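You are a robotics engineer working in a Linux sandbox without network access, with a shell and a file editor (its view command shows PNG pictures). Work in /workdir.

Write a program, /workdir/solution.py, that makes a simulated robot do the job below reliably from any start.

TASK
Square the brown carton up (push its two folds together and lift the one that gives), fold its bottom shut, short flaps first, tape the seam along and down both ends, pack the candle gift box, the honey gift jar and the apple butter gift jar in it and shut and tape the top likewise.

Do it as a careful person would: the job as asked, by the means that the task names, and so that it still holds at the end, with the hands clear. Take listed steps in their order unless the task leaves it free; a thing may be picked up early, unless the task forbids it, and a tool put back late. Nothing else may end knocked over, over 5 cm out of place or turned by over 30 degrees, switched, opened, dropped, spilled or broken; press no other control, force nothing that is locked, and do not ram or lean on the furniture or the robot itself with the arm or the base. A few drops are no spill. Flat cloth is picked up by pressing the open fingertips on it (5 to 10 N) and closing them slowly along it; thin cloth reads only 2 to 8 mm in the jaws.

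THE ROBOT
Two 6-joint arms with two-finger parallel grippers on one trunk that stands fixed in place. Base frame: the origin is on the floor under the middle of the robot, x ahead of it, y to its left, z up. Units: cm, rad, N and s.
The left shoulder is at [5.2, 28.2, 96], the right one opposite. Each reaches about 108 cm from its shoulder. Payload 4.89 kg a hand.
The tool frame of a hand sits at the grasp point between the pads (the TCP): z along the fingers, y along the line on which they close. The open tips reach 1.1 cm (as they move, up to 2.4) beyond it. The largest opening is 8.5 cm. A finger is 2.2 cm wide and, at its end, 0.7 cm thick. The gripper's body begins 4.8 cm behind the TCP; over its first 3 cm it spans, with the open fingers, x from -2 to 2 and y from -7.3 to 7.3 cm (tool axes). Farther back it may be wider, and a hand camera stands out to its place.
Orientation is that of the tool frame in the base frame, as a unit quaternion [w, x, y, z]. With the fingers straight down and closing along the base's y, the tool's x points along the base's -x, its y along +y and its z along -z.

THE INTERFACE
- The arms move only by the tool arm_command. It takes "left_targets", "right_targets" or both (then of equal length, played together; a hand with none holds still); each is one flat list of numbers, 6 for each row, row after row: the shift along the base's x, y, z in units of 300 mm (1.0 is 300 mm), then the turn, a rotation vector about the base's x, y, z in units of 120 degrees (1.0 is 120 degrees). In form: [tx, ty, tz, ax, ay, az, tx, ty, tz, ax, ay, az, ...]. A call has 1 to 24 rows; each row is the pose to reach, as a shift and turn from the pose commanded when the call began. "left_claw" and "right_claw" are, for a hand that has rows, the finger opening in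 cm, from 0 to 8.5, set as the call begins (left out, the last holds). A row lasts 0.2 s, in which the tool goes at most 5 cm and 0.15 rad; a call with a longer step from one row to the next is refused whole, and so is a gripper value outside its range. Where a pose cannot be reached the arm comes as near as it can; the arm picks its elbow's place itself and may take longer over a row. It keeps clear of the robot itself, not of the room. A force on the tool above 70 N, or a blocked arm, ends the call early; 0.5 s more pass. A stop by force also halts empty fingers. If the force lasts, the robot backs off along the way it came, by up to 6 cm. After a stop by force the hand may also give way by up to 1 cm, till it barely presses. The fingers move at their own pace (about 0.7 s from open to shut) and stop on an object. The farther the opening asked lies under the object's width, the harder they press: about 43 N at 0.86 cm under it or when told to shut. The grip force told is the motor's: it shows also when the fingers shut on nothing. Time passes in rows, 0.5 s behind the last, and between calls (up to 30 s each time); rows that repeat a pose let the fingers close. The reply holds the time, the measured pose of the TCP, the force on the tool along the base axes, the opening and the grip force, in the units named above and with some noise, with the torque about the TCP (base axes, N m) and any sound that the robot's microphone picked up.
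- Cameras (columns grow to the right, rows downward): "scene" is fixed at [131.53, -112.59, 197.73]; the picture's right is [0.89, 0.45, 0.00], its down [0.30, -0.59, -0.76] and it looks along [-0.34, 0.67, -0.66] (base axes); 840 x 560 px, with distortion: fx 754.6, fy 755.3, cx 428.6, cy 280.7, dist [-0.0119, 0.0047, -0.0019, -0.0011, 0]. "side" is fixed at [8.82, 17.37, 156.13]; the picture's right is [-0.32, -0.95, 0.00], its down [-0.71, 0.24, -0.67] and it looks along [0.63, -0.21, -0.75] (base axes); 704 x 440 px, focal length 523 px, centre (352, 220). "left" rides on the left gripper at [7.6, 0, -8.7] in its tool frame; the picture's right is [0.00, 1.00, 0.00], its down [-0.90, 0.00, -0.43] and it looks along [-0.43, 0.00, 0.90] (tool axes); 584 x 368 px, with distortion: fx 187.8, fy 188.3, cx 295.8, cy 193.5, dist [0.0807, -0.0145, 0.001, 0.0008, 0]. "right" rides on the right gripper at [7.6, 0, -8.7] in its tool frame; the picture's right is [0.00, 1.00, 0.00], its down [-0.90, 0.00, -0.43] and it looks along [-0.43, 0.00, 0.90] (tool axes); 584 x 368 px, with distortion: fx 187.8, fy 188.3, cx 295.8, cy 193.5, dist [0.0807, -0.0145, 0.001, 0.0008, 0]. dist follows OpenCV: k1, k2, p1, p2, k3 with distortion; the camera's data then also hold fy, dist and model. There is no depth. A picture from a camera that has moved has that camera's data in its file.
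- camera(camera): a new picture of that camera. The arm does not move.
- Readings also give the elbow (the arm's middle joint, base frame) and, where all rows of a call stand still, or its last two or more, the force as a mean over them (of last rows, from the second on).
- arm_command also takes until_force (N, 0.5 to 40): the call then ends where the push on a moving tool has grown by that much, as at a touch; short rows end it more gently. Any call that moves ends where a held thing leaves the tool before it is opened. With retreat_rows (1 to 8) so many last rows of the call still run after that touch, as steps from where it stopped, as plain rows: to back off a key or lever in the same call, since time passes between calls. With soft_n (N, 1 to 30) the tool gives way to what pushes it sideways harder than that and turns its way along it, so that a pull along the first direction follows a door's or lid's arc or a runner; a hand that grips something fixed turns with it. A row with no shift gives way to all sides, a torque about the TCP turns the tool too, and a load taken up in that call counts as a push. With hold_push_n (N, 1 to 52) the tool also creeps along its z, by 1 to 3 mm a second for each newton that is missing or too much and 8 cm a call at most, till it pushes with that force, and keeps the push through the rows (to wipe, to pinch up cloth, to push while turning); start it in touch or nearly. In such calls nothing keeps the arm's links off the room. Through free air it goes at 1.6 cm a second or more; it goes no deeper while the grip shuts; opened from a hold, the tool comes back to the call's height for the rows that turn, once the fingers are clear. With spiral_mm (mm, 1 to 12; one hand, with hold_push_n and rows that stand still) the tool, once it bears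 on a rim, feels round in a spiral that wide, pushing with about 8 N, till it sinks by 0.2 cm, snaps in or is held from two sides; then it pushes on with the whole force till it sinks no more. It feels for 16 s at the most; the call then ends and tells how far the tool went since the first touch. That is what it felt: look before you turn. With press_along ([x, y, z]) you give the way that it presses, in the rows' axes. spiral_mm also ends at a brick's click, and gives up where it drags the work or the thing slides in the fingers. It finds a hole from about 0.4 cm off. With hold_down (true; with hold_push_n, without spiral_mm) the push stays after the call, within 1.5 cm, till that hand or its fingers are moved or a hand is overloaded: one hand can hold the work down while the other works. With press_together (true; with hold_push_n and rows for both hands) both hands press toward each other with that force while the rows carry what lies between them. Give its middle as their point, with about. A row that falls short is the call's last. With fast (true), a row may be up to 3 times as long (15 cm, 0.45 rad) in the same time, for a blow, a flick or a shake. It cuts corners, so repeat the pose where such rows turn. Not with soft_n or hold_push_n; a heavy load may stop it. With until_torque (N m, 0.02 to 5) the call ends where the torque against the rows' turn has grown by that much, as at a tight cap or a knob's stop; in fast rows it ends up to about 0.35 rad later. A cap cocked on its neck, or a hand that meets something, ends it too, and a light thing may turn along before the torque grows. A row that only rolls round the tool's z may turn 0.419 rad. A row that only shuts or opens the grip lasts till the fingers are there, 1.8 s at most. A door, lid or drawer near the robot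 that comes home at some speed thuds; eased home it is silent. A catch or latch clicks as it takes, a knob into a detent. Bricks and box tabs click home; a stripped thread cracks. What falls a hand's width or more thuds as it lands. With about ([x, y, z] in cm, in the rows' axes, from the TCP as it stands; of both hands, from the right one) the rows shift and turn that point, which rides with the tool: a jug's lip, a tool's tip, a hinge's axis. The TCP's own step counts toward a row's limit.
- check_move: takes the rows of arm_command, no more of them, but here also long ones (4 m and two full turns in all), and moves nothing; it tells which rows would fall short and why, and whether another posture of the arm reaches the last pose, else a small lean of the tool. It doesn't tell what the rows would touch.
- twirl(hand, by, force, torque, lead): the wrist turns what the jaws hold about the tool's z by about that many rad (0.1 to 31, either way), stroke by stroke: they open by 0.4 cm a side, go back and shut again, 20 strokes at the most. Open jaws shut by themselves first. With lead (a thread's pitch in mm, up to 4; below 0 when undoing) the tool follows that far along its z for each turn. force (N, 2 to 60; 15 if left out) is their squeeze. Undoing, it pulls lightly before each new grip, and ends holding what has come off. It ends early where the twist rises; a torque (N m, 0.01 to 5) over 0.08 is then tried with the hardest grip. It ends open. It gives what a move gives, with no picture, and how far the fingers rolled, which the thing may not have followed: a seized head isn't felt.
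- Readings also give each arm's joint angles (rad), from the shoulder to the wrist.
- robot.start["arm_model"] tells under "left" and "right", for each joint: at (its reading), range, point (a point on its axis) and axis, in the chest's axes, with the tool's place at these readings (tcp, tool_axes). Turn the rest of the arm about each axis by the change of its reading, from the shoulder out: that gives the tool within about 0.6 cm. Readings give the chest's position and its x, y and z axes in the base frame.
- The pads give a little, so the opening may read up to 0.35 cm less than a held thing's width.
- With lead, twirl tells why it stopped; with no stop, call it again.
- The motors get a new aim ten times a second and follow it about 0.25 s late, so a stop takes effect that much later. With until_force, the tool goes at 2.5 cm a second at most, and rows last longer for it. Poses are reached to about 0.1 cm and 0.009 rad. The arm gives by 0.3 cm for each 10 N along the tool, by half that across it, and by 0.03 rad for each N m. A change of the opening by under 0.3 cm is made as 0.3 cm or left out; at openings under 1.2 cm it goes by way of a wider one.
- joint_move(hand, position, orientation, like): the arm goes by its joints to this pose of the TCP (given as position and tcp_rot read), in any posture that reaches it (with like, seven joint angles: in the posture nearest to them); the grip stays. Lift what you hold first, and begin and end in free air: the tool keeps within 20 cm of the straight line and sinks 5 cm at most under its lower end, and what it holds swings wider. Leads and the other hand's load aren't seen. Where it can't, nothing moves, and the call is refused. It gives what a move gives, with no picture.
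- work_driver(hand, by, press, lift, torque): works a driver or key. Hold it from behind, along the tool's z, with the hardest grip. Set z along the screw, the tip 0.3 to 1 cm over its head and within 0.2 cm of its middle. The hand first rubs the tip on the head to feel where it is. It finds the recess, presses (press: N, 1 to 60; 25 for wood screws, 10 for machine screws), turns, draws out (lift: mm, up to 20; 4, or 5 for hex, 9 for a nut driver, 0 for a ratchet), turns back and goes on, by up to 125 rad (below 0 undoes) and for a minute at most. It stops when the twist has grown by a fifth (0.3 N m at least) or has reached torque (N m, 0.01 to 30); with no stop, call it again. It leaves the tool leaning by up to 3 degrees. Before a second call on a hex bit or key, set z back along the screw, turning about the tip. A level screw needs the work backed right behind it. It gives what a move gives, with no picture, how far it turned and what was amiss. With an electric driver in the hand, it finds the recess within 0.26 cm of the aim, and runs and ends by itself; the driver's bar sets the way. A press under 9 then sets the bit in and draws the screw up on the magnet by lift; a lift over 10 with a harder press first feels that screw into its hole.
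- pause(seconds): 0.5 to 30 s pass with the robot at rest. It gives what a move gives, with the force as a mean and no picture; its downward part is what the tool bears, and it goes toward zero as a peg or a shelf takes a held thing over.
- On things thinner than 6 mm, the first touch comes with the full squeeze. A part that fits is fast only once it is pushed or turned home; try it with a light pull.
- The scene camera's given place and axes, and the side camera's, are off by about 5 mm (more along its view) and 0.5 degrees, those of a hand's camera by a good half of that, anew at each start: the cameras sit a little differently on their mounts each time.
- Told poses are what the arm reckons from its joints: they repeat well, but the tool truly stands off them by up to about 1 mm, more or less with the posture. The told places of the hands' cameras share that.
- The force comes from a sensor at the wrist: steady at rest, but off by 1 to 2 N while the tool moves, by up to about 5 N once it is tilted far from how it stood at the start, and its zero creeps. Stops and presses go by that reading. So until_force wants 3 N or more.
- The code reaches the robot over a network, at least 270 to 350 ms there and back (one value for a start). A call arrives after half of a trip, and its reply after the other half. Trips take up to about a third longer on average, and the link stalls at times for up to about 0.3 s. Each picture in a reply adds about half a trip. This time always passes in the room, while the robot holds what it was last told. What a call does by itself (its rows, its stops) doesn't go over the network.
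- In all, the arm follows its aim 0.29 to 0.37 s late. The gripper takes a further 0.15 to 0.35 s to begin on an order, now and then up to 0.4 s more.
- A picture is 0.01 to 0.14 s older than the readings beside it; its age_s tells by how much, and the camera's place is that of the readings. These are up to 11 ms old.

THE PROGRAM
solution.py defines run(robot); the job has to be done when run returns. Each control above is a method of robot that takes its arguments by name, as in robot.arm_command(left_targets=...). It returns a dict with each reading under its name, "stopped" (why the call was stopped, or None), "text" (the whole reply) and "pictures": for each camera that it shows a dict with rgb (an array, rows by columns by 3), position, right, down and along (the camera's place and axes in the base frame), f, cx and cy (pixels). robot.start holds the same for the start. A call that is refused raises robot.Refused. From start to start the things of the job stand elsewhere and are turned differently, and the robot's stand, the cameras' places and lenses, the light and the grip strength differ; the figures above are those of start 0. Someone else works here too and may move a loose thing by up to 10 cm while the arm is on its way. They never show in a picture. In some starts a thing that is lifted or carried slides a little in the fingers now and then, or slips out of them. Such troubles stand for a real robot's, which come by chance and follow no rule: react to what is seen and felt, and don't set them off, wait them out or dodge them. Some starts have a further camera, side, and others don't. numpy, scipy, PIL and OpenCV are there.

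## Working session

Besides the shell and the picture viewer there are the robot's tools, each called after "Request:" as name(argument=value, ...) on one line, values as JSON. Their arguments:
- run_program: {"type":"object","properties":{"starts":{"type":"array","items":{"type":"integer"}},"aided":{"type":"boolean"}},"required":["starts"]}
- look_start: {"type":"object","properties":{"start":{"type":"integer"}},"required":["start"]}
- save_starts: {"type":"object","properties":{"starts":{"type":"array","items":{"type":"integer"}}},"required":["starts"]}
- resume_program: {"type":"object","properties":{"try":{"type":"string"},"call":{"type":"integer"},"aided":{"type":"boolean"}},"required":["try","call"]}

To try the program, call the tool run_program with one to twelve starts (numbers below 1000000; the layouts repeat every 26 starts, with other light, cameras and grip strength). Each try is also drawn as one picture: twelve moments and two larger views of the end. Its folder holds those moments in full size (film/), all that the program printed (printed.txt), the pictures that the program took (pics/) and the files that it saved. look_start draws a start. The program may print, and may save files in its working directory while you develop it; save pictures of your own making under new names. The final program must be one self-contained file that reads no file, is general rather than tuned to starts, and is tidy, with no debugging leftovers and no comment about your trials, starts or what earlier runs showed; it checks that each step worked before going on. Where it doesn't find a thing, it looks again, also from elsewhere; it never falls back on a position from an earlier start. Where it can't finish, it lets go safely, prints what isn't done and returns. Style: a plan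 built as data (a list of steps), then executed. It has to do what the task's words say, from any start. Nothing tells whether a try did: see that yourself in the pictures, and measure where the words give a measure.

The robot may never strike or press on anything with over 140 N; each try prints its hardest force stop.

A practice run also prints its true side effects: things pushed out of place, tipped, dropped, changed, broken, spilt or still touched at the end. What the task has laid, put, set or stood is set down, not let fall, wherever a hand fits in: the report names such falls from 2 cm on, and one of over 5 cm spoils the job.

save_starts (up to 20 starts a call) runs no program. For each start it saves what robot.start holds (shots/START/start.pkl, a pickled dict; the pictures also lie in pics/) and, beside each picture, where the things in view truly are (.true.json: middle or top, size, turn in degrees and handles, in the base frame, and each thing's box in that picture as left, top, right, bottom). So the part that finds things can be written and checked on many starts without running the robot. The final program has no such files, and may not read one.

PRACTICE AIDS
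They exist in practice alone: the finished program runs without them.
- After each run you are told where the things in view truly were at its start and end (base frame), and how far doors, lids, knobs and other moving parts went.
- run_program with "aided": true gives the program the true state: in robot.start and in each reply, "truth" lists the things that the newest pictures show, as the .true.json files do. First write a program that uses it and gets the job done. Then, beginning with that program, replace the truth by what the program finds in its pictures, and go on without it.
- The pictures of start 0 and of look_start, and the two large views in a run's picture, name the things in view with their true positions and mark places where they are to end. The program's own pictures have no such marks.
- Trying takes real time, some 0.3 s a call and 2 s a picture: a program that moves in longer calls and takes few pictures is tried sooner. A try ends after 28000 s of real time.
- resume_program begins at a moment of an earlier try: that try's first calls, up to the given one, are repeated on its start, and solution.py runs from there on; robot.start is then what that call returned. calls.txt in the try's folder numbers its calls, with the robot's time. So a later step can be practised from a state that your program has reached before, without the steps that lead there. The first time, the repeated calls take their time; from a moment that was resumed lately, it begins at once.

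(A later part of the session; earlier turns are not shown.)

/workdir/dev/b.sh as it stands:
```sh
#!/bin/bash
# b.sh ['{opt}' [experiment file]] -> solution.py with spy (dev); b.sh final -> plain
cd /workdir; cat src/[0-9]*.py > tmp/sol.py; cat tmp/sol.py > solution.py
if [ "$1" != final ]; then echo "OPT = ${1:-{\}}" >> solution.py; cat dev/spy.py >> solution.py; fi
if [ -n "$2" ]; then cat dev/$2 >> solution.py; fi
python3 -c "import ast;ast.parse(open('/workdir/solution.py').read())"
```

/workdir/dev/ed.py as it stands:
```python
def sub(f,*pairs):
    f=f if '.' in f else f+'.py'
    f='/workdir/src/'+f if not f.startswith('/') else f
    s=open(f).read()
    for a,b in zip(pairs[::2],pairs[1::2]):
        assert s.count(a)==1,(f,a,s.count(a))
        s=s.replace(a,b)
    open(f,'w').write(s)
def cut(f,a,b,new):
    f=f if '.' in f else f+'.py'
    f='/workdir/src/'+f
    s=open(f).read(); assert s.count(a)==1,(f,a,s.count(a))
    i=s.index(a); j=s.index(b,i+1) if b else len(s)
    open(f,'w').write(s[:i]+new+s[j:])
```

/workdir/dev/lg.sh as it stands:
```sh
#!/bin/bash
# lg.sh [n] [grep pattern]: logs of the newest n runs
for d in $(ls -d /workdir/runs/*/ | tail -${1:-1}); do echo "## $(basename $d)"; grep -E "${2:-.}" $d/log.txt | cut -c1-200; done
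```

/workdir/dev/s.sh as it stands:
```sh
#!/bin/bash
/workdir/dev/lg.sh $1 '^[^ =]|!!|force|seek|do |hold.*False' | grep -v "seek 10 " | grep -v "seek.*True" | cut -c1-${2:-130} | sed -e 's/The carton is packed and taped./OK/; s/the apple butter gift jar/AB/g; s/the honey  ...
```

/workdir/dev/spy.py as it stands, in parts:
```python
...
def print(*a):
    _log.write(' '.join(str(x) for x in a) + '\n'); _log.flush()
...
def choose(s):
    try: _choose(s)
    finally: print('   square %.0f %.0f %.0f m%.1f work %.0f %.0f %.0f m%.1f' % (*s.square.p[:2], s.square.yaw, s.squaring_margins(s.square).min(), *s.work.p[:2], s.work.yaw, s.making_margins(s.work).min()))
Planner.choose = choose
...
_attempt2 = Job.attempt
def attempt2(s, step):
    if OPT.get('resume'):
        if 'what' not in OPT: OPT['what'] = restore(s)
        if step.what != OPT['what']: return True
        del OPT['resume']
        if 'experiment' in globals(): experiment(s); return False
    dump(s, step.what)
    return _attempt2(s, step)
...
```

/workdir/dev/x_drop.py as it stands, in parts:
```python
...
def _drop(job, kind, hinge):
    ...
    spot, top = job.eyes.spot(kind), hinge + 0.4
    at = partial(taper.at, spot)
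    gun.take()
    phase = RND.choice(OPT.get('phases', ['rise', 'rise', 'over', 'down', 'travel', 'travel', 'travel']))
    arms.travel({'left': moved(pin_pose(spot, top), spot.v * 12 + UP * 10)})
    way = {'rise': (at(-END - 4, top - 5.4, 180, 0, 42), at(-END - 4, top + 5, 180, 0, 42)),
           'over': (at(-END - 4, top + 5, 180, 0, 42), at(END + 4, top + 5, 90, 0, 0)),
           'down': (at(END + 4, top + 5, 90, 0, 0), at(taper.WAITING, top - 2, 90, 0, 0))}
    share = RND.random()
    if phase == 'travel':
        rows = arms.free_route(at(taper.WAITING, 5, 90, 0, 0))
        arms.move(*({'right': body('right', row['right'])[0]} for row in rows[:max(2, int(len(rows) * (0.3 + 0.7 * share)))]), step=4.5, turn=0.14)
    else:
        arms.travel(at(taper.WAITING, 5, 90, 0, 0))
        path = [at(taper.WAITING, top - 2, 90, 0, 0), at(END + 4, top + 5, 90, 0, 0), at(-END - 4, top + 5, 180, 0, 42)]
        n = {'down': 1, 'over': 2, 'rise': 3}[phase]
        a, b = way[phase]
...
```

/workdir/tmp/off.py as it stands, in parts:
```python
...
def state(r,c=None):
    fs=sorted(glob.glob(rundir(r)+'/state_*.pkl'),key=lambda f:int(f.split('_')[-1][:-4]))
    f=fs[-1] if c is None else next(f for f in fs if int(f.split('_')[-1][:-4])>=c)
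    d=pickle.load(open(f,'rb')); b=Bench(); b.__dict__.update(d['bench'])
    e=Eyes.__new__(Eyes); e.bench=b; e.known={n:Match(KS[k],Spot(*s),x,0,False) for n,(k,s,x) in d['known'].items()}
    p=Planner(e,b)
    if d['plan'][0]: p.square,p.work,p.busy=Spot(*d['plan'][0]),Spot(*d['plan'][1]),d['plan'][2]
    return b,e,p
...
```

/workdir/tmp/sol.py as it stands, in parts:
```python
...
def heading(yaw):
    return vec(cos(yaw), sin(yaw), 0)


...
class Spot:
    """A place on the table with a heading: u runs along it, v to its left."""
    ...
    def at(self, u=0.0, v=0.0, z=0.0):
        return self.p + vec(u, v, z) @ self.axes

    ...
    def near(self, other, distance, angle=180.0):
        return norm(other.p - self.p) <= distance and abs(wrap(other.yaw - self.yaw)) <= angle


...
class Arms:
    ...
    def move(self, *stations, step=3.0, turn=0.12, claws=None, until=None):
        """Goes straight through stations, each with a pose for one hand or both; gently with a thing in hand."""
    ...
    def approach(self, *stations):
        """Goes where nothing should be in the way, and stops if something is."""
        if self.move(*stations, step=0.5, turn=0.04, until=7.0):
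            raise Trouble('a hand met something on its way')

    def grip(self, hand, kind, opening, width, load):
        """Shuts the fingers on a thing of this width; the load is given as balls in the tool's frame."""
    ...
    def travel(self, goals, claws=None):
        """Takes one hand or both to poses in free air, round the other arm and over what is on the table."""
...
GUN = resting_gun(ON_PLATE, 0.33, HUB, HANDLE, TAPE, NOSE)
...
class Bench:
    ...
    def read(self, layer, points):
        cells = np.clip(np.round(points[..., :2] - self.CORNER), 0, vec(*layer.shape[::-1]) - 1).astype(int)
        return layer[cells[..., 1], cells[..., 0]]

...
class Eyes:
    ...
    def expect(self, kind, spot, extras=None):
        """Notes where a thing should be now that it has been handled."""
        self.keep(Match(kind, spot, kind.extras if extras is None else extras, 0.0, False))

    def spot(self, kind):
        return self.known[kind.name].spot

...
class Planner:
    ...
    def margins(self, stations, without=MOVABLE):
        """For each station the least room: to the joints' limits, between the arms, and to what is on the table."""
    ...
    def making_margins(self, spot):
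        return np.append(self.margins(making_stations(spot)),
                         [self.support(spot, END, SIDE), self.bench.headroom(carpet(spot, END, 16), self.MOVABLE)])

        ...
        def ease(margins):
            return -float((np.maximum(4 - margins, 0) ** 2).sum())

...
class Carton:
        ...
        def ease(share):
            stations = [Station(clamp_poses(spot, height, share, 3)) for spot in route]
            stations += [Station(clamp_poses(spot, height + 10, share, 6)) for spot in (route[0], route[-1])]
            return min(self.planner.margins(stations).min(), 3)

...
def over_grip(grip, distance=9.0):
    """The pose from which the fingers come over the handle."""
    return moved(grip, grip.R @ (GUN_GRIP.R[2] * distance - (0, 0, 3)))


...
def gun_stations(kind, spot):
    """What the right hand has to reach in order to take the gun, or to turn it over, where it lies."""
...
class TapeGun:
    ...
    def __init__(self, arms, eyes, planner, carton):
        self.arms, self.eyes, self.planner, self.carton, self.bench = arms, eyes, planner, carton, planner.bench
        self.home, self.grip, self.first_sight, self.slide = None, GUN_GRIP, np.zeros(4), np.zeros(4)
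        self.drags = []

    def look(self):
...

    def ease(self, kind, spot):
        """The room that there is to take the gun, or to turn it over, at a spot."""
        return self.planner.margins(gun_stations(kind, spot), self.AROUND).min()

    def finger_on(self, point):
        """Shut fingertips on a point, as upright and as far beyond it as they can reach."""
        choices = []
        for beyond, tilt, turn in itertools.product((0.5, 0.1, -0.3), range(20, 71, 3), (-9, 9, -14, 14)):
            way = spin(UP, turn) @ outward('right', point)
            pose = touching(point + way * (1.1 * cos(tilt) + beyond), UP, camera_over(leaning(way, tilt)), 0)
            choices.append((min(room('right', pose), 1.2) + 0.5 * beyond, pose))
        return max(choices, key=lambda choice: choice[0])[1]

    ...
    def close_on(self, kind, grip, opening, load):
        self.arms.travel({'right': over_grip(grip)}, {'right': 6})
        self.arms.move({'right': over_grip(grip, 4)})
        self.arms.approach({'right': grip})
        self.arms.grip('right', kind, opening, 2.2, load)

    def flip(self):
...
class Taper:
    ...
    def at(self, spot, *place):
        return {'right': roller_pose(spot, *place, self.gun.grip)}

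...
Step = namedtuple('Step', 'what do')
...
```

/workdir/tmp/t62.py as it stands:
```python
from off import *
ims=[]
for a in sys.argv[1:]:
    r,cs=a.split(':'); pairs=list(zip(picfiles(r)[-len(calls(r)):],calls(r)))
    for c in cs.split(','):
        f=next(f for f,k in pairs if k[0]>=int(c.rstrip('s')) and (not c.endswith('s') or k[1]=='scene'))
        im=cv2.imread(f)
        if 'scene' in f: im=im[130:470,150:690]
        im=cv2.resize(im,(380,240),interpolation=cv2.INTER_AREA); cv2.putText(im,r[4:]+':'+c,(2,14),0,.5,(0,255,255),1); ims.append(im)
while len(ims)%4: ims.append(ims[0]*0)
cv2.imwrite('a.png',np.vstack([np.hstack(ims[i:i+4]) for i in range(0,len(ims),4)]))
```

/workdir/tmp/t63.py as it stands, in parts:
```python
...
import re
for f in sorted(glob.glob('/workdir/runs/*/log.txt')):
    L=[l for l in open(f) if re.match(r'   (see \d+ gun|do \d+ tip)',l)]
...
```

```bash
cd /workdir; dev/lg.sh 4 'DROP|fell|   do |^recover|^tidy|Not done: [^l]|Error|cannot' | uniq | cut -c1-110
```

```text
## 111_start13
-- DROP 265 down 0.75
   fell True [35.  0.  3.] yaw 76 tilt 0 carton (array([ 0., -0.]), -1)
   do 290 drag
-- DROP 336 travel 0.38
   fell True [ 54. -48.   3.] yaw 166 tilt 175 carton (array([ 0., -0.]), -1)
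   do 360 drag
   do 373 flip
-- DROP 409 travel 0.03
   fell True [ 62. -48.   4.] yaw 164 tilt 8 carton (array([ 0., -0.]), -1)
   do 436 drag
   do 453 drag
   do 472 drag
-- DROP 517 down 0.74
   fell False [27. -0. 34.] yaw -44 tilt 90 carton (array([ 0., -0.]), -1)
   do 542 drag
-- DROP 587 travel 1.00
   fell True [28. -2.  5.] yaw 164 tilt 90 carton (array([-5.,  0.]), 4)
   do 608 lay_down
   do goal [ 49.5 -96.1] -150.0 ease 5.5
   do 646 carton by [ 5. -1.] h 13.05
-- DROP 679 down 0.19
   fell False [22.  0. 38.] yaw 25 tilt 90 carton (array([-2.,  0.]), 2)
   do 704 drag
## 111_start20
   do 160 drag
-- DROP 278 travel 0.77
   fell True [20.  8.  9.] yaw 148 tilt 90 carton (array([-0.,  0.]), -1)
   do 296 lay_down
   do 300 carton by [-15.  -5.] h 13.05
   do 332 carton by [15.  6.] h 13.05
cannot drop the tape gun has slipped from the right hand
   do 382 drag
   do 400 drag
   do 418 drag
-- DROP 461 travel 0.80
   fell True [24.  6.  9.] yaw 158 tilt 90 carton (array([0., 0.]), -1)
-- DROP 515 travel 0.02
   fell True [54.  5.  3.] yaw 103 tilt 0 carton (array([0., 0.]), -1)
   do 540 drag
-- DROP 583 travel 0.57
   fell True [33.  9.  9.] yaw 133 tilt 87 carton (array([0., 0.]), -1)
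-- DROP 619 travel 0.77
   fell True [25.  6.  5.] yaw 145 tilt 90 carton (array([0., 0.]), -1)
   do 637 lay_down
   do goal [ 96.1 -40.5] -60.0 ease 6.5
## 111_start4
-- DROP 260 travel 0.49
   fell False [ 41. -21.  40.] yaw 138 tilt 72 carton (array([-0.,  0.]), -1)
   do 283 flip
-- DROP 323 down 0.55
   fell True [25.  0.  7.] yaw -144 tilt 90 carton (array([-0.,  0.]), -2)
   do 345 lay_down
   do goal [ 49.5 -96.1] -150.0 ease 7.2
-- DROP 410 travel 0.27
   fell False [ 42. -27.  41.] yaw 172 tilt 31 carton (array([-0.,  0.]), -1)
   do 438 drag
   do 456 drag
   do 474 drag
   do 492 drag
   do 510 drag
   do 528 drag
tidy: a hand met something on its way
Not done: tape the bottom; lay the carton on its side; stand it on its bottom; spread the long top flaps; pack
## 111_start9
   do 136 drag
   do 179 drag
   do 196 drag
Not done: tape the bottom; lay the carton on its side; stand it on its bottom; spread the long top flaps; pack
```

```bash
cd /workdir; sed -n '/tape the bottom/,$p' runs/111_start9/log.txt | cut -c1-170 | head -40; echo; sed -n '/DROP 410/,$p' runs/111_start4/log.txt | cut -c1-150 | head -60
```

```text
== tape the bottom call 128 t 349
   see 131 botup 66.8 -6.7 -44 [82, 74, 54, 56] s929.12 err -0.1 -0.0 -1 [90, 92, 53, 53]
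   see 135 gun 116.0 -42.2 68  s292.21 err -0.3 0.0 2 tilt 0
   do 136 drag
   see 149 gun 101.5 -40.5 13  s322.36 err -0.5 0.0 1 tilt 0
   see 151 gun 101.3 -40.5 13  s156.56 err -0.3 0.0 1 tilt 0
   see 159 botup 66.7 -6.7 -44 [82, 50, 54, 27] s495.04 err 0.0 0.0 -1 [90, 92, 53, 53]
   !! 161 gauge.travel ['SLIP z 30 17']
tape the bottom: the tape gun has slipped from the right hand
   see 165 botup 66.7 -6.6 -44 [82, 70, 53, 55] s481.84 err 0.0 -0.0 -1 [90, 92, 53, 53]
   see 171 gun 116.7 -36.8 110  s317.49 err -0.2 0.2 1 tilt 0
   seek 171 tape gun True
   see 174 botup 66.7 -6.6 -44 [82, 76, 54, 55] s948.30 err 0.0 -0.0 -1 [90, 92, 53, 53]
   see 178 gun 116.6 -36.9 110  s242.31 err -0.2 0.1 1 tilt 0
   do 179 drag
   see 191 gun 106.6 -32.6 74  s283.33 err -0.3 0.1 1 tilt 0
   see 195 gun 106.5 -32.6 74  s290.06 err -0.3 0.0 1 tilt 0
   do 196 drag
   see 208 gun 102.6 -30.1 36  s330.23 err -0.4 0.1 1 tilt 0
   see 210 gun 102.5 -30.2 36  s156.70 err -0.3 0.0 1 tilt 0
   see 218 botup 66.8 -6.7 -44 [82, 75, 54, 56] s473.06 err -0.1 -0.0 -0 [90, 92, 53, 53]
   !! 266 lay_strip.down_near_end ['SLIP z 21 34', 'heard: snap, thud, thud']
tape the bottom: the tape gun has slipped from the right hand
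   see 271 botup 66.8 -6.7 -44 [82, 75, 22, 88] s505.21 err 0.1 0.2 1 [91, 92, 90, 90]
   seek 278 tape gun False
   seek 287 tape gun False
   seek 295 tape gun False
   seek 304 tape gun False
tape the bottom: the tape gun is not to be found
   see 308 botup 66.8 -6.8 -44 [82, 75, 22, 88] s512.51 err -0.0 0.2 0 [91, 92, 90, 90]
   seek 314 tape gun False
   seek 323 tape gun False
   seek 331 tape gun False
   seek 340 tape gun False
tape the bottom: the tape gun is not to be found
   see 344 botup 66.8 -6.8 -44 [82, 75, 22, 86] s516.18 err -0.0 0.2 1 [91, 92, 90, 90]
   seek 350 tape gun False
   seek 359 tape gun False
   seek 367 tape gun False
   seek 376 tape gun False

-- DROP 410 travel 0.27
   !! 411 attempt3._drop ['heard: thud']
   fell False [ 42. -27.  41.] yaw 172 tilt 31 carton (array([-0.,  0.]), -1)
== recover call 414 t 1165
   see 416 botup 55.2 -14.4 -50 [82, 90, 39, 80] s501.70 err -0.4 0.5 -1 [92, 95, 90, 90]
   see 422 gun 72.3 -100.2 95  s210.45 
   seek 422 tape gun True
   see 426 botup 55.2 -14.1 -50 [82, 90, 38, 76] s889.58 err -0.2 0.3 -1 [92, 95, 90, 90]
== tidy call 426 t 1193
   see 432 gun 72.2 -99.3 95  s198.61 err -0.9 0.6 -3 tilt 10
   see 436 gun 71.9 -99.5 94  s202.00 err -0.8 0.2 -2 tilt 10
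   do 438 drag
   see 451 gun 72.6 -100.0 94  s200.96 err -0.4 1.5 -4 tilt 10
   see 455 gun 71.1 -99.6 90  s222.67 err -0.9 -0.1 -0 tilt 10
   do 456 drag
   see 469 gun 72.6 -99.5 107  s245.41 err -0.8 1.1 -4 tilt 11
   see 473 gun 71.5 -99.9 104  s177.72 err -0.7 -0.1 -1 tilt 11
   do 474 drag
   see 487 gun 66.4 -101.6 77  s159.85 err 2.1 -4.9 26 tilt 10
   see 491 gun 66.0 -101.1 79  s146.08 err 1.6 -5.4 24 tilt 10
   do 492 drag
   see 505 gun 65.0 -101.6 71  s159.54 err 3.0 -6.0 32 tilt 10
   see 509 gun 65.2 -101.2 75  s151.01 err 2.1 -6.1 28 tilt 10
   do 510 drag
   see 523 gun 65.6 -101.5 74  s163.72 err 2.3 -5.2 27 tilt 10
   see 527 gun 65.5 -101.2 77  s152.32 err 1.7 -5.5 24 tilt 10
   do 528 drag
   see 541 gun 57.8 -100.4 50  s283.84 err -1.0 -0.2 0 tilt 7
   see 545 gun 57.6 -100.8 50  s284.44 err -0.6 -0.1 0 tilt 7
   see 547 gun 58.0 -100.7 49  s144.92 err -0.9 0.1 1 tilt 7
tidy: a hand met something on its way
   see 555 gun 57.8 -100.7 51  s282.28 err -0.8 -0.0 -2 tilt 7
   see 559 gun 57.8 -100.8 51  s283.71 err -0.7 0.0 -2 tilt 7
   see 561 gun 57.9 -100.6 49  s149.28 err -0.9 -0.0 0 tilt 7
tidy: a hand met something on its way
   see 569 gun 57.7 -100.7 50  s284.04 err -0.6 -0.0 -1 tilt 7
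   see 573 gun 57.7 -100.7 50  s286.07 err -0.6 -0.0 -1 tilt 7
   see 575 gun 57.9 -100.6 49  s147.77 err -0.9 0.1 -0 tilt 7
tidy: a hand met something on its way
   see 583 gun 57.7 -100.7 50  s283.91 err -0.6 -0.1 -1 tilt 7
   see 587 gun 57.7 -100.6 50  s285.83 err -0.7 -0.1 -1 tilt 7
   see 589 gun 57.8 -100.6 48  s148.65 err -0.8 -0.0 1 tilt 7
tidy: a hand met something on its way
   see 597 gun 57.6 -100.5 49  s285.95 err -0.7 -0.3 -0 tilt 7
   see 601 gun 57.7 -100.6 50  s285.99 err -0.7 -0.1 -1 tilt 7
   see 603 gun 57.9 -100.5 48  s147.19 err -0.9 -0.0 1 tilt 7
tidy: a hand met something on its way
Not done: tape the bottom; lay the carton on its side; stand it on its bottom; spread the long top flaps; pack the candle gift box; pack the honey gif
```

```bash
cd /workdir; grep -E '^(25[5-9]|26[0-8]) ' runs/111_start9/forces.txt | sed 's/ l \[.* r \[/ r [/' | cut -c1-150; cd tmp; python3 t62.py 111_start9:150s,171s,278s,272,275,277,281,282
```

```text
255 643 along_seam.roll r [ 6.4 -0.  39.7] F[2 0 1] w2.2 g36 heard: rip
256 646 lay_strip.along_seam r [ 6.4 -0.  39.7] F[2 0 2] w2.2 g36 
257 648 lay_strip.along_seam r [ 6.4 -0.  39.7] F[2 0 2] w2.2 g36 
258 653 along_seam.swing r [ 6.4 -0.  39.7] F[2 1 2] w2.2 g36 
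259 655 lay_strip.along_seam r [ 6.4 -0.  39.7] F[2 0 2] w2.2 g36 
260 657 lay_strip.along_seam r [ 6.4 -0.  39.7] F[2 0 1] w2.2 g36 
261 660 along_seam.roll r [ 0.5 -0.2 40. ] F[2 0 2] w2.2 g36 heard: rip, rip
262 664 along_seam.roll r [-5.7 -0.3 39.8] F[3 0 3] w2.2 g36 heard: rip
263 666 along_seam.roll r [-11.4  -0.4  39.2] F[3 0 4] w2.2 g36 heard: rip, rip
264 669 along_seam.roll r [-15.9  -0.5  38.5] F[3 0 2] w2.2 g36 heard: rip
265 671 along_seam.roll r [-19.3  -0.6  38. ] F[ 2 -1  2] w2.2 g36 heard: rip
266 677 lay_strip.down_near_end r [-26.4  -0.7  33.5] F[ 2 -1  0] w0.0 g29 stopped in row 24 (right hand): the held thing left the toolheard: snap, th
267 680 let_go.back_off r [-26.4  -0.7  33.5] F[ 2 -1  0] w0.0 g29 
268 686 look_from.travel r [ 11.  -15.6  31.9] F[1 0 0] w0.0 g29 
```

View /workdir/tmp/a.png

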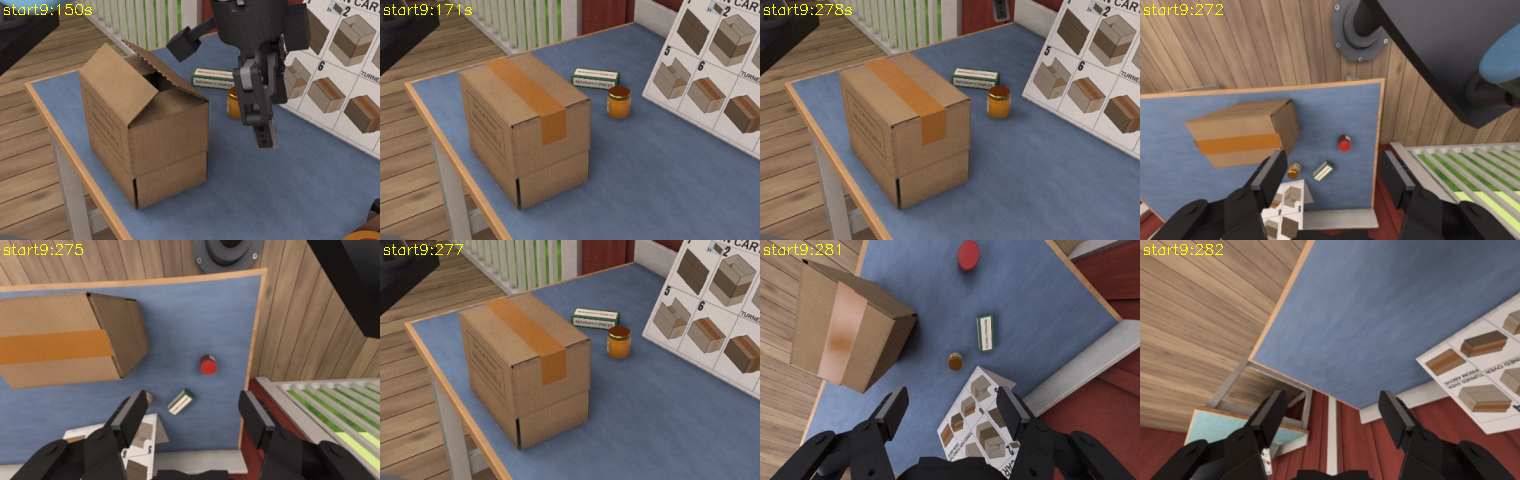

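```bash
cd /workdir; sed -n '/^class Planner/,$p' src/6_poses.py
```

```text
class Planner:
    """Chooses where the carton is squared and made up, and where gifts that are in the way wait meanwhile."""
    MOVABLE = ('table', 'carton', *HANDLING)

    def __init__(self, eyes, bench):
        self.eyes, self.bench = eyes, bench
        self.square = self.work = self.busy = None

    def margins(self, stations, without=MOVABLE):
        """For each station the least room: to the joints' limits, between the arms, and to what is on the table."""
        margins = []
        for station in stations:
            balls = bodies(station)
            gaps = [arm_gap(one[:ARM_BALLS], other) for one, other in itertools.permutations(balls, 2)]
            margins.append(min(self.bench.headroom(np.vstack(balls), without), *gaps,
                               *(room(hand, pose) for hand, pose in station.poses.items())))
        return np.array(margins)

    def support(self, spot, half_u, half_v):
        return self.bench.read(self.bench.inset, spot.world(block((-half_u, half_u), (-half_v, half_v), (0,)))).min()

    def room_round(self, flat):
        return self.bench.headroom(carpet(flat, HALF_FLAT, HALF_TUBE), self.MOVABLE)

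    def squaring_margins(self, flat):
        return np.append(self.margins(squaring_stations(flat) + carrying_stations(flat, self.work)),
                         [self.support(flat, HALF_FLAT + 2, 4), self.support(flat, HALF_FLAT, HALF_TUBE) + 5,
                          self.room_round(flat) + 1])

    def making_margins(self, spot):
        return np.append(self.margins(making_stations(spot)),
                         [self.support(spot, END, SIDE), self.bench.headroom(carpet(spot, END, 16), self.MOVABLE)])

    def slide_route(self, start, goal):
        """The spots through which the flat carton passes, turning on the way or at its end, and the room round it."""
        routes = [[start.toward(goal, share) for share in np.linspace(0, 1, 9)]]
        shifted = Spot(*goal.p[:2], start.yaw)
        legs = (start, shifted), (shifted, goal)
        routes.append([first.toward(last, share) for first, last in legs for share in np.linspace(0, 1, 5)])
        rooms = [min(3.0, *map(self.room_round, route[2:])) for route in routes]
        return routes[int(np.argmax(rooms))], max(rooms)

    def best_spot(self, worth, start):
        """Starts from the best few of some spots that face the robot, on the way from the start to before its chest."""
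        def improved(seed):
            change = climb(lambda state: worth(seed.step(*state)), vec(0, 0, 0), (1, 1, 3), [(-40, 40)] * 3, 4, 1)
            return seed.step(*change)

        seeds = [Spot(*start.toward(Spot(60, -5), share).p[:2], yaw)
                 for share in (0, 0.3, 0.6, 0.9) for yaw in (-45, -65, -85)]
        return max(map(improved, sorted(seeds, key=worth)[-4:]), key=worth)

    def choose(self):
        flat = self.eyes.spot(FLAT)

        def ease(margins):
            return -float((np.maximum(4 - margins, 0) ** 2).sum())

        def squaring_worth(spot):
            return (ease(np.append(self.squaring_margins(spot), self.slide_route(flat, spot)[1] + 1))
                    - 0.1 * norm(spot.p - flat.p) - 0.03 * abs(wrap(spot.yaw - flat.yaw)))

        self.work = self.best_spot(lambda spot: ease(self.making_margins(spot)) - 0.1 * norm(spot.p - flat.p), flat)
        self.square = flat if self.squaring_margins(flat).min() >= 2 else self.best_spot(squaring_worth, flat)
        if min(self.squaring_margins(self.square).min(), self.making_margins(self.work).min()) < 0:
            raise Trouble('there is no place on the table where the arms can work on the carton')
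        stations = squaring_stations(self.square) + carrying_stations(self.square, self.work)
        balls = [ball for station in stations + making_stations(self.work) for ball in bodies(station)]
        balls += [carpet(spot, HALF_FLAT, HALF_TUBE) for spot in self.slide_route(flat, self.square)[0]]
        balls += [carpet(self.square.step(-HALF_WIDTH).toward(self.work, share), END + 4, 16) for share in (0, 0.5, 1)]
        balls = np.vstack(balls)
        self.busy = balls[balls[:, 2] - balls[:, 3] < TABLE + 12]

    def elbow_room(self, places, radius):
        """The room between gifts at these places and all that moves while the carton is made up."""
        beside = np.linalg.norm(places[:, None, :2] - self.busy[None, :, :2], axis=2) - radius
        above = self.busy[:, 2] - TABLE - JAR_HEIGHT
        return (np.hypot(np.maximum(beside, 0), np.maximum(above, 0)) - self.busy[:, 3]).min(axis=1)

    def in_the_way(self, kind):
        return self.elbow_room(self.eyes.spot(kind).p[None], HANDLING[kind.name].radius)[0] < 2.5

    def parkings(self, kind, hand, off_the_way=4.5):
        """The free places that are this far out of the way and within the hand's reach, the nearest first."""
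        radius, heights = HANDLING[kind.name].radius, self.bench.heights(('table', kind.name))
        free = (self.bench.inset > radius + 3) & (depth_inside(heights <= 0) > radius + 7)
        places = Bench.CELLS[::2, ::2][free[::2, ::2]]
        places = places[self.elbow_room(places, radius) > off_the_way]
        for place in sorted(places, key=lambda place: norm(place - self.eyes.spot(kind).p)):
            grasp = Pose(place + UP * 4, leaning(outward(hand, place), 0))
            if self.margins([Station({hand: grasp})], ('table', kind.name))[0] > 3:
                yield place
```

```bash
cd /workdir; grep -h 'SLIP' runs/*/log.txt | grep -v _drop | awk '{print $3}' | sort | uniq -c | sort -rn; grep -l 'on the floor' runs/*/printed.txt 2>/dev/null | head; grep 'SLIP' runs/*/log.txt | grep -E 'near_end|along_seam|lay_strip|roll' | cut -c1-140
```

```text
     12 set_down.travel
      8 put_back.travel
      7 gauge.travel
      6 set_aside.pick
      4 attempt2.fold_long_flaps
      3 tape.lay_strip
      3 pack.pick
      2 lay_strip.along_seam
      1 square.open_up
      1 let_go.back_off
      1 lay_strip.down_near_end
      1 experiment.travel
runs/056_start21/log.txt:   !! 198 tape.lay_strip ['SLIP z 22 33']
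runs/062_start36/log.txt:   !! 204 tape.lay_strip ['SLIP z 30 38', 'heard: thud']
runs/071_start30/log.txt:   !! 419 lay_strip.along_seam ['SLIP z 15 33']
runs/071_start44/log.txt:   !! 183 tape.lay_strip ['SLIP z 30 40', 'heard: thud']
runs/088_start108/log.txt:   !! 460 lay_strip.along_seam ['SLIP z 15 32']
runs/111_start9/log.txt:   !! 266 lay_strip.down_near_end ['SLIP z 21 34', 'heard: snap, thud, thud']
```

```bash
cd /workdir/tmp; cat st.py; cat > t64.py <<'E'
from off import *
seen={}
for d in sorted(glob.glob('/workdir/runs/*/'))[::-1]:
    r=d.split('/')[-2]
    n=int(r.split('start')[1])%26
    if n in seen or int(r[:3])<62 or len(glob.glob(d+'state_*'))<5: continue
    seen[n]=r
for n,r in sorted(seen.items()):
    b,e,p=state(r,10); w=p.work
    ins=lambda u,v=0: float(b.read(b.inset,w.at(u,v)))
    def edge(way,u):
        for k in range(0,90):
            if b.read(b.inset,w.at(u)+heading(w.yaw+way)*k)<=0: return k
    print(n,r,'work %.0f %.0f %.0f m%.1f'%(*w.p[:2],w.yaw,p.making_margins(w).min()),'inset0 %.0f -25: %.0f'%(ins(0),ins(-25)),'left',edge(180,0),'front@-22',edge(-90,-22),'back',edge(90,-22),'right',edge(0,0), 'front@25',edge(-90,25))
E
python3 t64.py
```

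```text
from sol import *
import sol,pickle,glob,time,sys
class R:
    def __init__(s,d): s.start=d
def load(f):
    j=Job(R(pickle.load(open('/workdir/shots/0/start.pkl','rb'))))
    ks=[k for k in vars(sol).values() if isinstance(k,Kind)]
    d=pickle.load(open(f,'rb')); P=lambda t:t and Spot(*t)
    j.bench.__dict__.update(d['bench'])
    for n,(k,s,e) in d['known'].items(): j.eyes.known[n]=Match(ks[k],P(s),e,0,False)
    j.planner.square,j.planner.work,j.planner.busy=P(d['plan'][0]),P(d['plan'][1]),d['plan'][2]
    j.gun.home=P(d['home']); return j
def S(s): return '(%.0f %.0f %.0f)'%(*s.p[:2],wrap(s.yaw))
0 107_start0 work 66 -7 -45 m3.6 inset0 11 -25: 12 left 51 front@-22 12 back 65 right 78 front@25 11
1 107_start1 work 66 -8 -45 m3.9 inset0 15 -25: 15 left 43 front@-22 15 back 61 right 87 front@25 15
2 076_start54 work 65 -9 -45 m3.9 inset0 14 -25: 15 left 41 front@-22 14 back 62 right 87 front@25 14
3 076_start55 work 66 -9 -44 m3.9 inset0 14 -25: 13 left 41 front@-22 14 back 62 right 85 front@25 15
4 111_start4 work 56 -14 -51 m2.4 inset0 18 -25: -3 left 23 front@-22 22 back 1 right 73 front@25 60
5 098_start135 work 68 -5 -45 m1.0 inset0 8 -25: 8 left 51 front@-22 9 back 67 right 78 front@25 9
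6 076_start58 work 67 -5 -45 m1.0 inset0 8 -25: 8 left 45 front@-22 9 back 69 right 81 front@25 8
7 107_start7 work 68 -5 -45 m1.4 inset0 9 -25: 9 left 37 front@-22 9 back 67 right None front@25 10
8 076_start60 work 66 -9 -44 m4.0 inset0 14 -25: 13 left 47 front@-22 14 back 62 right 81 front@25 15
9 111_start9 work 67 -7 -45 m3.6 inset0 11 -25: 11 left 46 front@-22 11 back 65 right 82 front@25 11
10 107_start10 work 66 -9 -44 m4.0 inset0 14 -25: 13 left 47 front@-22 14 back 62 right 81 front@25 15
11 076_start63 work 66 -9 -44 m4.0 inset0 14 -25: 13 left 52 front@-22 14 back 63 right 76 front@25 15
12 076_start64 work 64 -11 -45 m4.0 inset0 16 -25: 15 left 42 front@-22 16 back 60 right 87 front@25 17
13 111_start13 work 58 -16 -53 m3.8 inset0 20 -25: -1 left 25 front@-22 23 back 4 right 73 front@25 59
14 106_start14 work 67 -7 -45 m4.0 inset0 16 -25: 16 left 51 front@-22 17 back 59 right 77 front@25 16
15 071_start41 work 67 -6 -45 m3.7 inset0 13 -25: 13 left 51 front@-22 12 back 65 right 78 front@25 13
16 088_start120 work 66 -7 -45 m4.0 inset0 15 -25: 15 left 51 front@-22 16 back 60 right 77 front@25 15
17 106_start17 work 67 -7 -45 m3.6 inset0 11 -25: 11 left 50 front@-22 11 back 65 right 78 front@25 11
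18 071_start44 work 65 -9 -45 m4.0 inset0 13 -25: 14 left 53 front@-22 14 back 62 right 77 front@25 14
19 088_start97 work 66 -7 -45 m3.6 inset0 11 -25: 11 left 50 front@-22 11 back 64 right 77 front@25 11
20 111_start20 work 65 -10 -44 m4.3 inset0 18 -25: 17 left 43 front@-22 17 back 58 right 86 front@25 18
21 063_start47 work 67 -7 -45 m3.9 inset0 16 -25: 16 left 51 front@-22 16 back 60 right 77 front@25 16
22 107_start22 work 65 -9 -45 m3.9 inset0 14 -25: 13 left 47 front@-22 14 back 63 right 81 front@25 14
23 071_start49 work 66 -9 -44 m3.8 inset0 15 -25: 13 left 52 front@-22 13 back 62 right 77 front@25 15
24 071_start50 work 68 -5 -45 m1.0 inset0 8 -25: 8 left 45 front@-22 9 back 68 right 84 front@25 9
25 075_start77 work 66 -7 -45 m3.6 inset0 11 -25: 11 left 41 front@-22 11 back 67 right 87 front@25 11
```

```bash
cd /workdir; cat > tmp/e.py <<'E'
import sys; sys.path.insert(0,'/workdir/dev')
from ed import *
cut('8b_gun', '    def ease(self, kind, spot):', '    def finger_on', '''    def ease(self, kind, spot):
        """The room that there is to take the gun, or to turn it over, at a spot; none where that has failed twice."""
        if sum(spot.near(miss, 6, 25) for miss in self.misses) > 1:
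            return 0.0
        return self.planner.margins(gun_stations(kind, spot), self.AROUND).min()

''')
sub('8b_gun', "        self.drags = []\n", "        self.drags, self.misses = [], []\n",
"""        self.arms.travel({'right': over_grip(grip)}, {'right': 6})
        self.arms.move({'right': over_grip(grip, 4)})
        self.arms.approach({'right': grip})
        self.arms.grip('right', kind, opening, 2.2, load)
""", """        self.misses.append(self.eyes.spot(kind))
        self.arms.travel({'right': over_grip(grip)}, {'right': 6})
        self.arms.move({'right': over_grip(grip, 4)})
        self.arms.approach({'right': grip})
        self.arms.grip('right', kind, opening, 2.2, load)
        self.misses.clear()
""")
E
python3 tmp/e.py; ls runs/111_start4/*.pkl; cat > dev/x_tip2.py <<'E'

def experiment(job):
    job.eyes.expect(GUN, Spot(57.6, -100.8, 50)); job.arms.lost[GUN.name] = 'right', Spot(57.6, -100.8).p
    print('ok', _attempt2(job, Step('tidy', job.gun.tidy)), CLOCK[1])
E
dev/b.sh '{"resume": ("111_start4", 545), "state": 426}' x_tip2.py; sed -i "s/if step.what != OPT\['what'\]: return True/if step.what != OPT['what'] and OPT['what'] not in ('recover', 'tidy'): return True/" dev/spy.py; dev/b.sh '{"resume": ("111_start4", 545), "state": 426}' x_tip2.py;  cd tmp; python3 t62.py 111_start4:420,432,487,523,541,545,547,559
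```

```text
runs/111_start4/state_0.pkl
runs/111_start4/state_106.pkl
runs/111_start4/state_119.pkl
runs/111_start4/state_12.pkl
runs/111_start4/state_129.pkl
runs/111_start4/state_138.pkl
runs/111_start4/state_264.pkl
runs/111_start4/state_276.pkl
runs/111_start4/state_327.pkl
runs/111_start4/state_388.pkl
runs/111_start4/state_414.pkl
runs/111_start4/state_426.pkl
runs/111_start4/state_70.pkl
```

View /workdir/tmp/a.png

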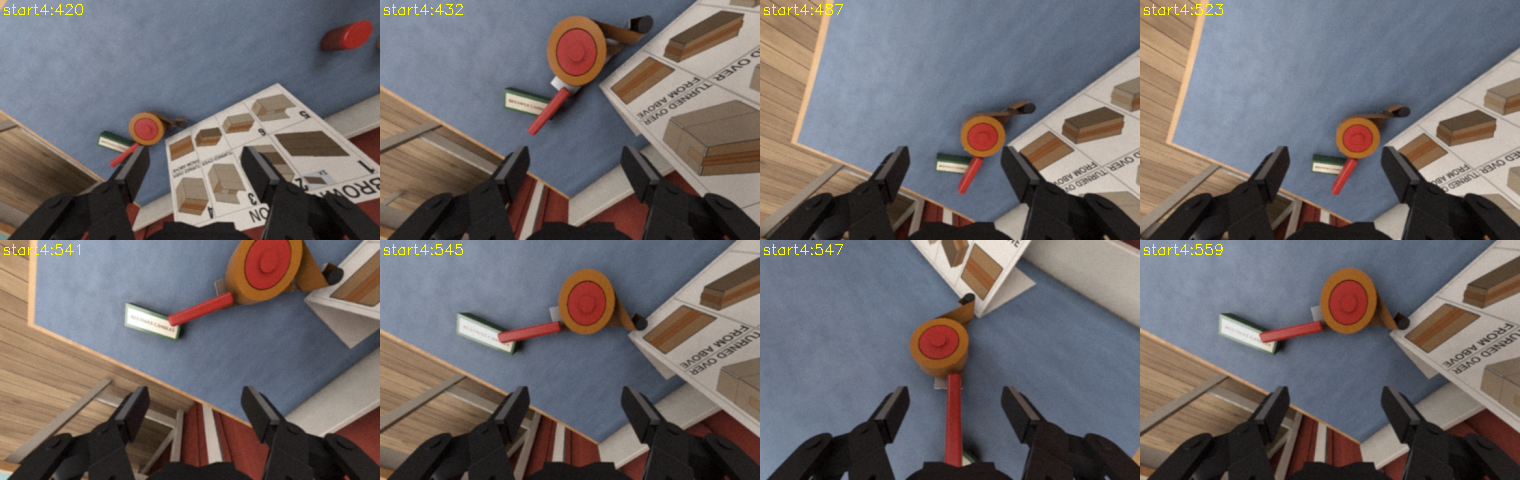

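Request:
resume_program(try="111_start4", call=545, aided=true)

```text
start 4: the program ran to its end; ended at 1681 s after 84 calls; force stops 0; side effects: none; picture: runs/112_start4/film.png
truly, at the start (base frame, cm): brown carton middle [38.5, -50.5, 74.2], turned -88.0 degrees; candle gift box middle [45.9, -13.2, 75.6], turned -161.0 degrees; brown carton inside top [33.5, -50.7, 81.8], turned -88.0 degrees; honey gift jar middle [47.9, -29.1, 77.0], turned 128.0 degrees; apple butter gift jar middle [35.1, -27.9, 77.0], turned 146.0 degrees; brown carton left wall middle [38.4, -47.0, 74.8], turned to 2.0 degrees (shut 90.0, open 0.0); brown carton left top flap middle [47.4, -46.7, 74.8], turned to 0.0 degrees (shut 90.0, open 0.0); brown carton front top flap middle [47.9, -50.2, 74.2], turned to 0.0 degrees (shut 90.0, open 0.0); brown carton left bottom flap middle [29.4, -47.4, 74.8], turned to 0.0 degrees (shut 90.0, open 0.0); brown carton front bottom flap middle [29.1, -50.9, 74.2], turned to 0.0 degrees (shut 90.0, open 0.0); brown carton back wall middle [39.0, -65.5, 75.1], turned to 178.0 degrees (shut 90.0, open 0.0); brown carton back top flap middle [48.4, -65.2, 75.1], turned to 0.0 degrees (shut 90.0, open 0.0); brown carton back bottom flap middle [29.7, -65.9, 75.1], turned to 0.0 degrees (shut 90.0, open 0.0); brown carton right wall middle [39.2, -69.0, 74.4], turned to 2.0 degrees (shut 90.0, open 0.0); brown carton right top flap middle [48.1, -68.7, 74.4], turned to -0.0 degrees (shut 90.0, open 0.0); brown carton right bottom flap middle [30.2, -69.4, 74.4], turned to -0.0 degrees (shut 90.0, open 0.0)
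truly, at the end (base frame, cm): brown carton middle [49.3, -18.4, 87.1], turned -51.0 degrees; candle gift box middle [50.2, -108.5, 75.6], turned 13.0 degrees; brown carton inside top [55.2, -13.6, 92.1], turned -51.0 degrees; honey gift jar middle [86.4, -20.0, 77.0], turned 129.0 degrees; apple butter gift jar middle [78.3, -31.7, 77.0], turned 145.0 degrees; red tape gun middle [54.1, -69.9, 76.9], turned 107.0 degrees; leaflet middle [88.3, -67.8, 87.3], turned -96.0 degrees
truly, parts that move: brown carton left wall turns from 90 (shut) to 0 (open) degrees: 2 at the start, 2 to 133 on the way, 88.3 at the end; brown carton left top flap turns from 90 (shut) to 0 (open) degrees: 0 at the start, 0 to 0 on the way, -0 at the end; brown carton front top flap turns from 90 (shut) to 0 (open) degrees: 0 at the start, -0.1 to 1.1 on the way, 0.2 at the end; brown carton left bottom flap turns from 90 (shut) to 0 (open) degrees: 0 at the start, 0 to 144.3 on the way, 91.6 at the end; brown carton front bottom flap turns from 90 (shut) to 0 (open) degrees: 0 at the start, 0 to 90.4 on the way, 90.3 at the end; brown carton back wall turns from 90 (shut) to 0 (open) degrees: 178 at the start, 47 to 178 on the way, 91.7 at the end; brown carton back top flap turns from 90 (shut) to 0 (open) degrees: 0 at the start, -0.5 to 0.6 on the way, 0.6 at the end; brown carton back bottom flap turns from 90 (shut) to 0 (open) degrees: 0 at the start, 0 to 90.5 on the way, 90.5 at the end
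```

```bash
cd /workdir; dev/lg.sh 1 | cut -c1-130
```

```text
## 112_start4
== tidy call 545 t 1488
   see 549 gun 57.6 -100.8 50  s287.79 err -0.6 -0.1 0 tilt 7
   see 553 gun 57.7 -100.8 50  s284.71 err -0.6 -0.0 -0 tilt 7
   see 555 gun 57.8 -100.7 49  s148.34 err -0.8 0.0 1 tilt 7
tidy: a hand met something on its way
   see 563 gun 57.7 -100.7 50  s284.71 err -0.7 -0.0 -2 tilt 7
   see 567 gun 57.7 -100.7 50  s286.21 err -0.7 -0.0 -2 tilt 7
   see 569 gun 57.8 -100.6 49  s145.48 err -0.9 -0.0 0 tilt 7
tidy: a hand met something on its way
   see 577 gun 57.6 -100.7 50  s285.57 err -0.6 -0.1 -1 tilt 7
   see 581 gun 57.7 -100.7 50  s285.48 err -0.7 -0.1 -1 tilt 7
   do 582 drag
   see 595 gun 55.5 -100.0 44  s267.48 err -0.4 -0.1 1 tilt 0
   see 599 gun 55.3 -99.8 44  s297.35 err -0.4 -0.4 1 tilt 0
   do 600 drag
   see 612 gun 51.3 -98.4 84  s161.43 err 1.2 9.8 -45 tilt 0
   see 614 gun 42.0 -95.7 38  s105.71 err -0.6 -0.2 1 tilt 0
   seek 614 tape gun True
   see 616 gun 42.3 -96.0 39  s156.82 err -0.6 0.2 0 tilt 0
   hold 625 [-0.2 -0.  -0.1] pitch -2.2 True
ok True 629
Not done: find the things; choose where to work; clear the way; bring the tape gun within reach; square the carton; turn it bottom
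```

```bash
cd /workdir; dev/b.sh '{"drops": (0,6), "seed": 3, "phases": ["travel", "travel", "travel", "down"]}' x_drop.py; sed -i 's/share = RND.random()/share = RND.random() ** 0.6/' solution.py
```

```text
(no output)
```

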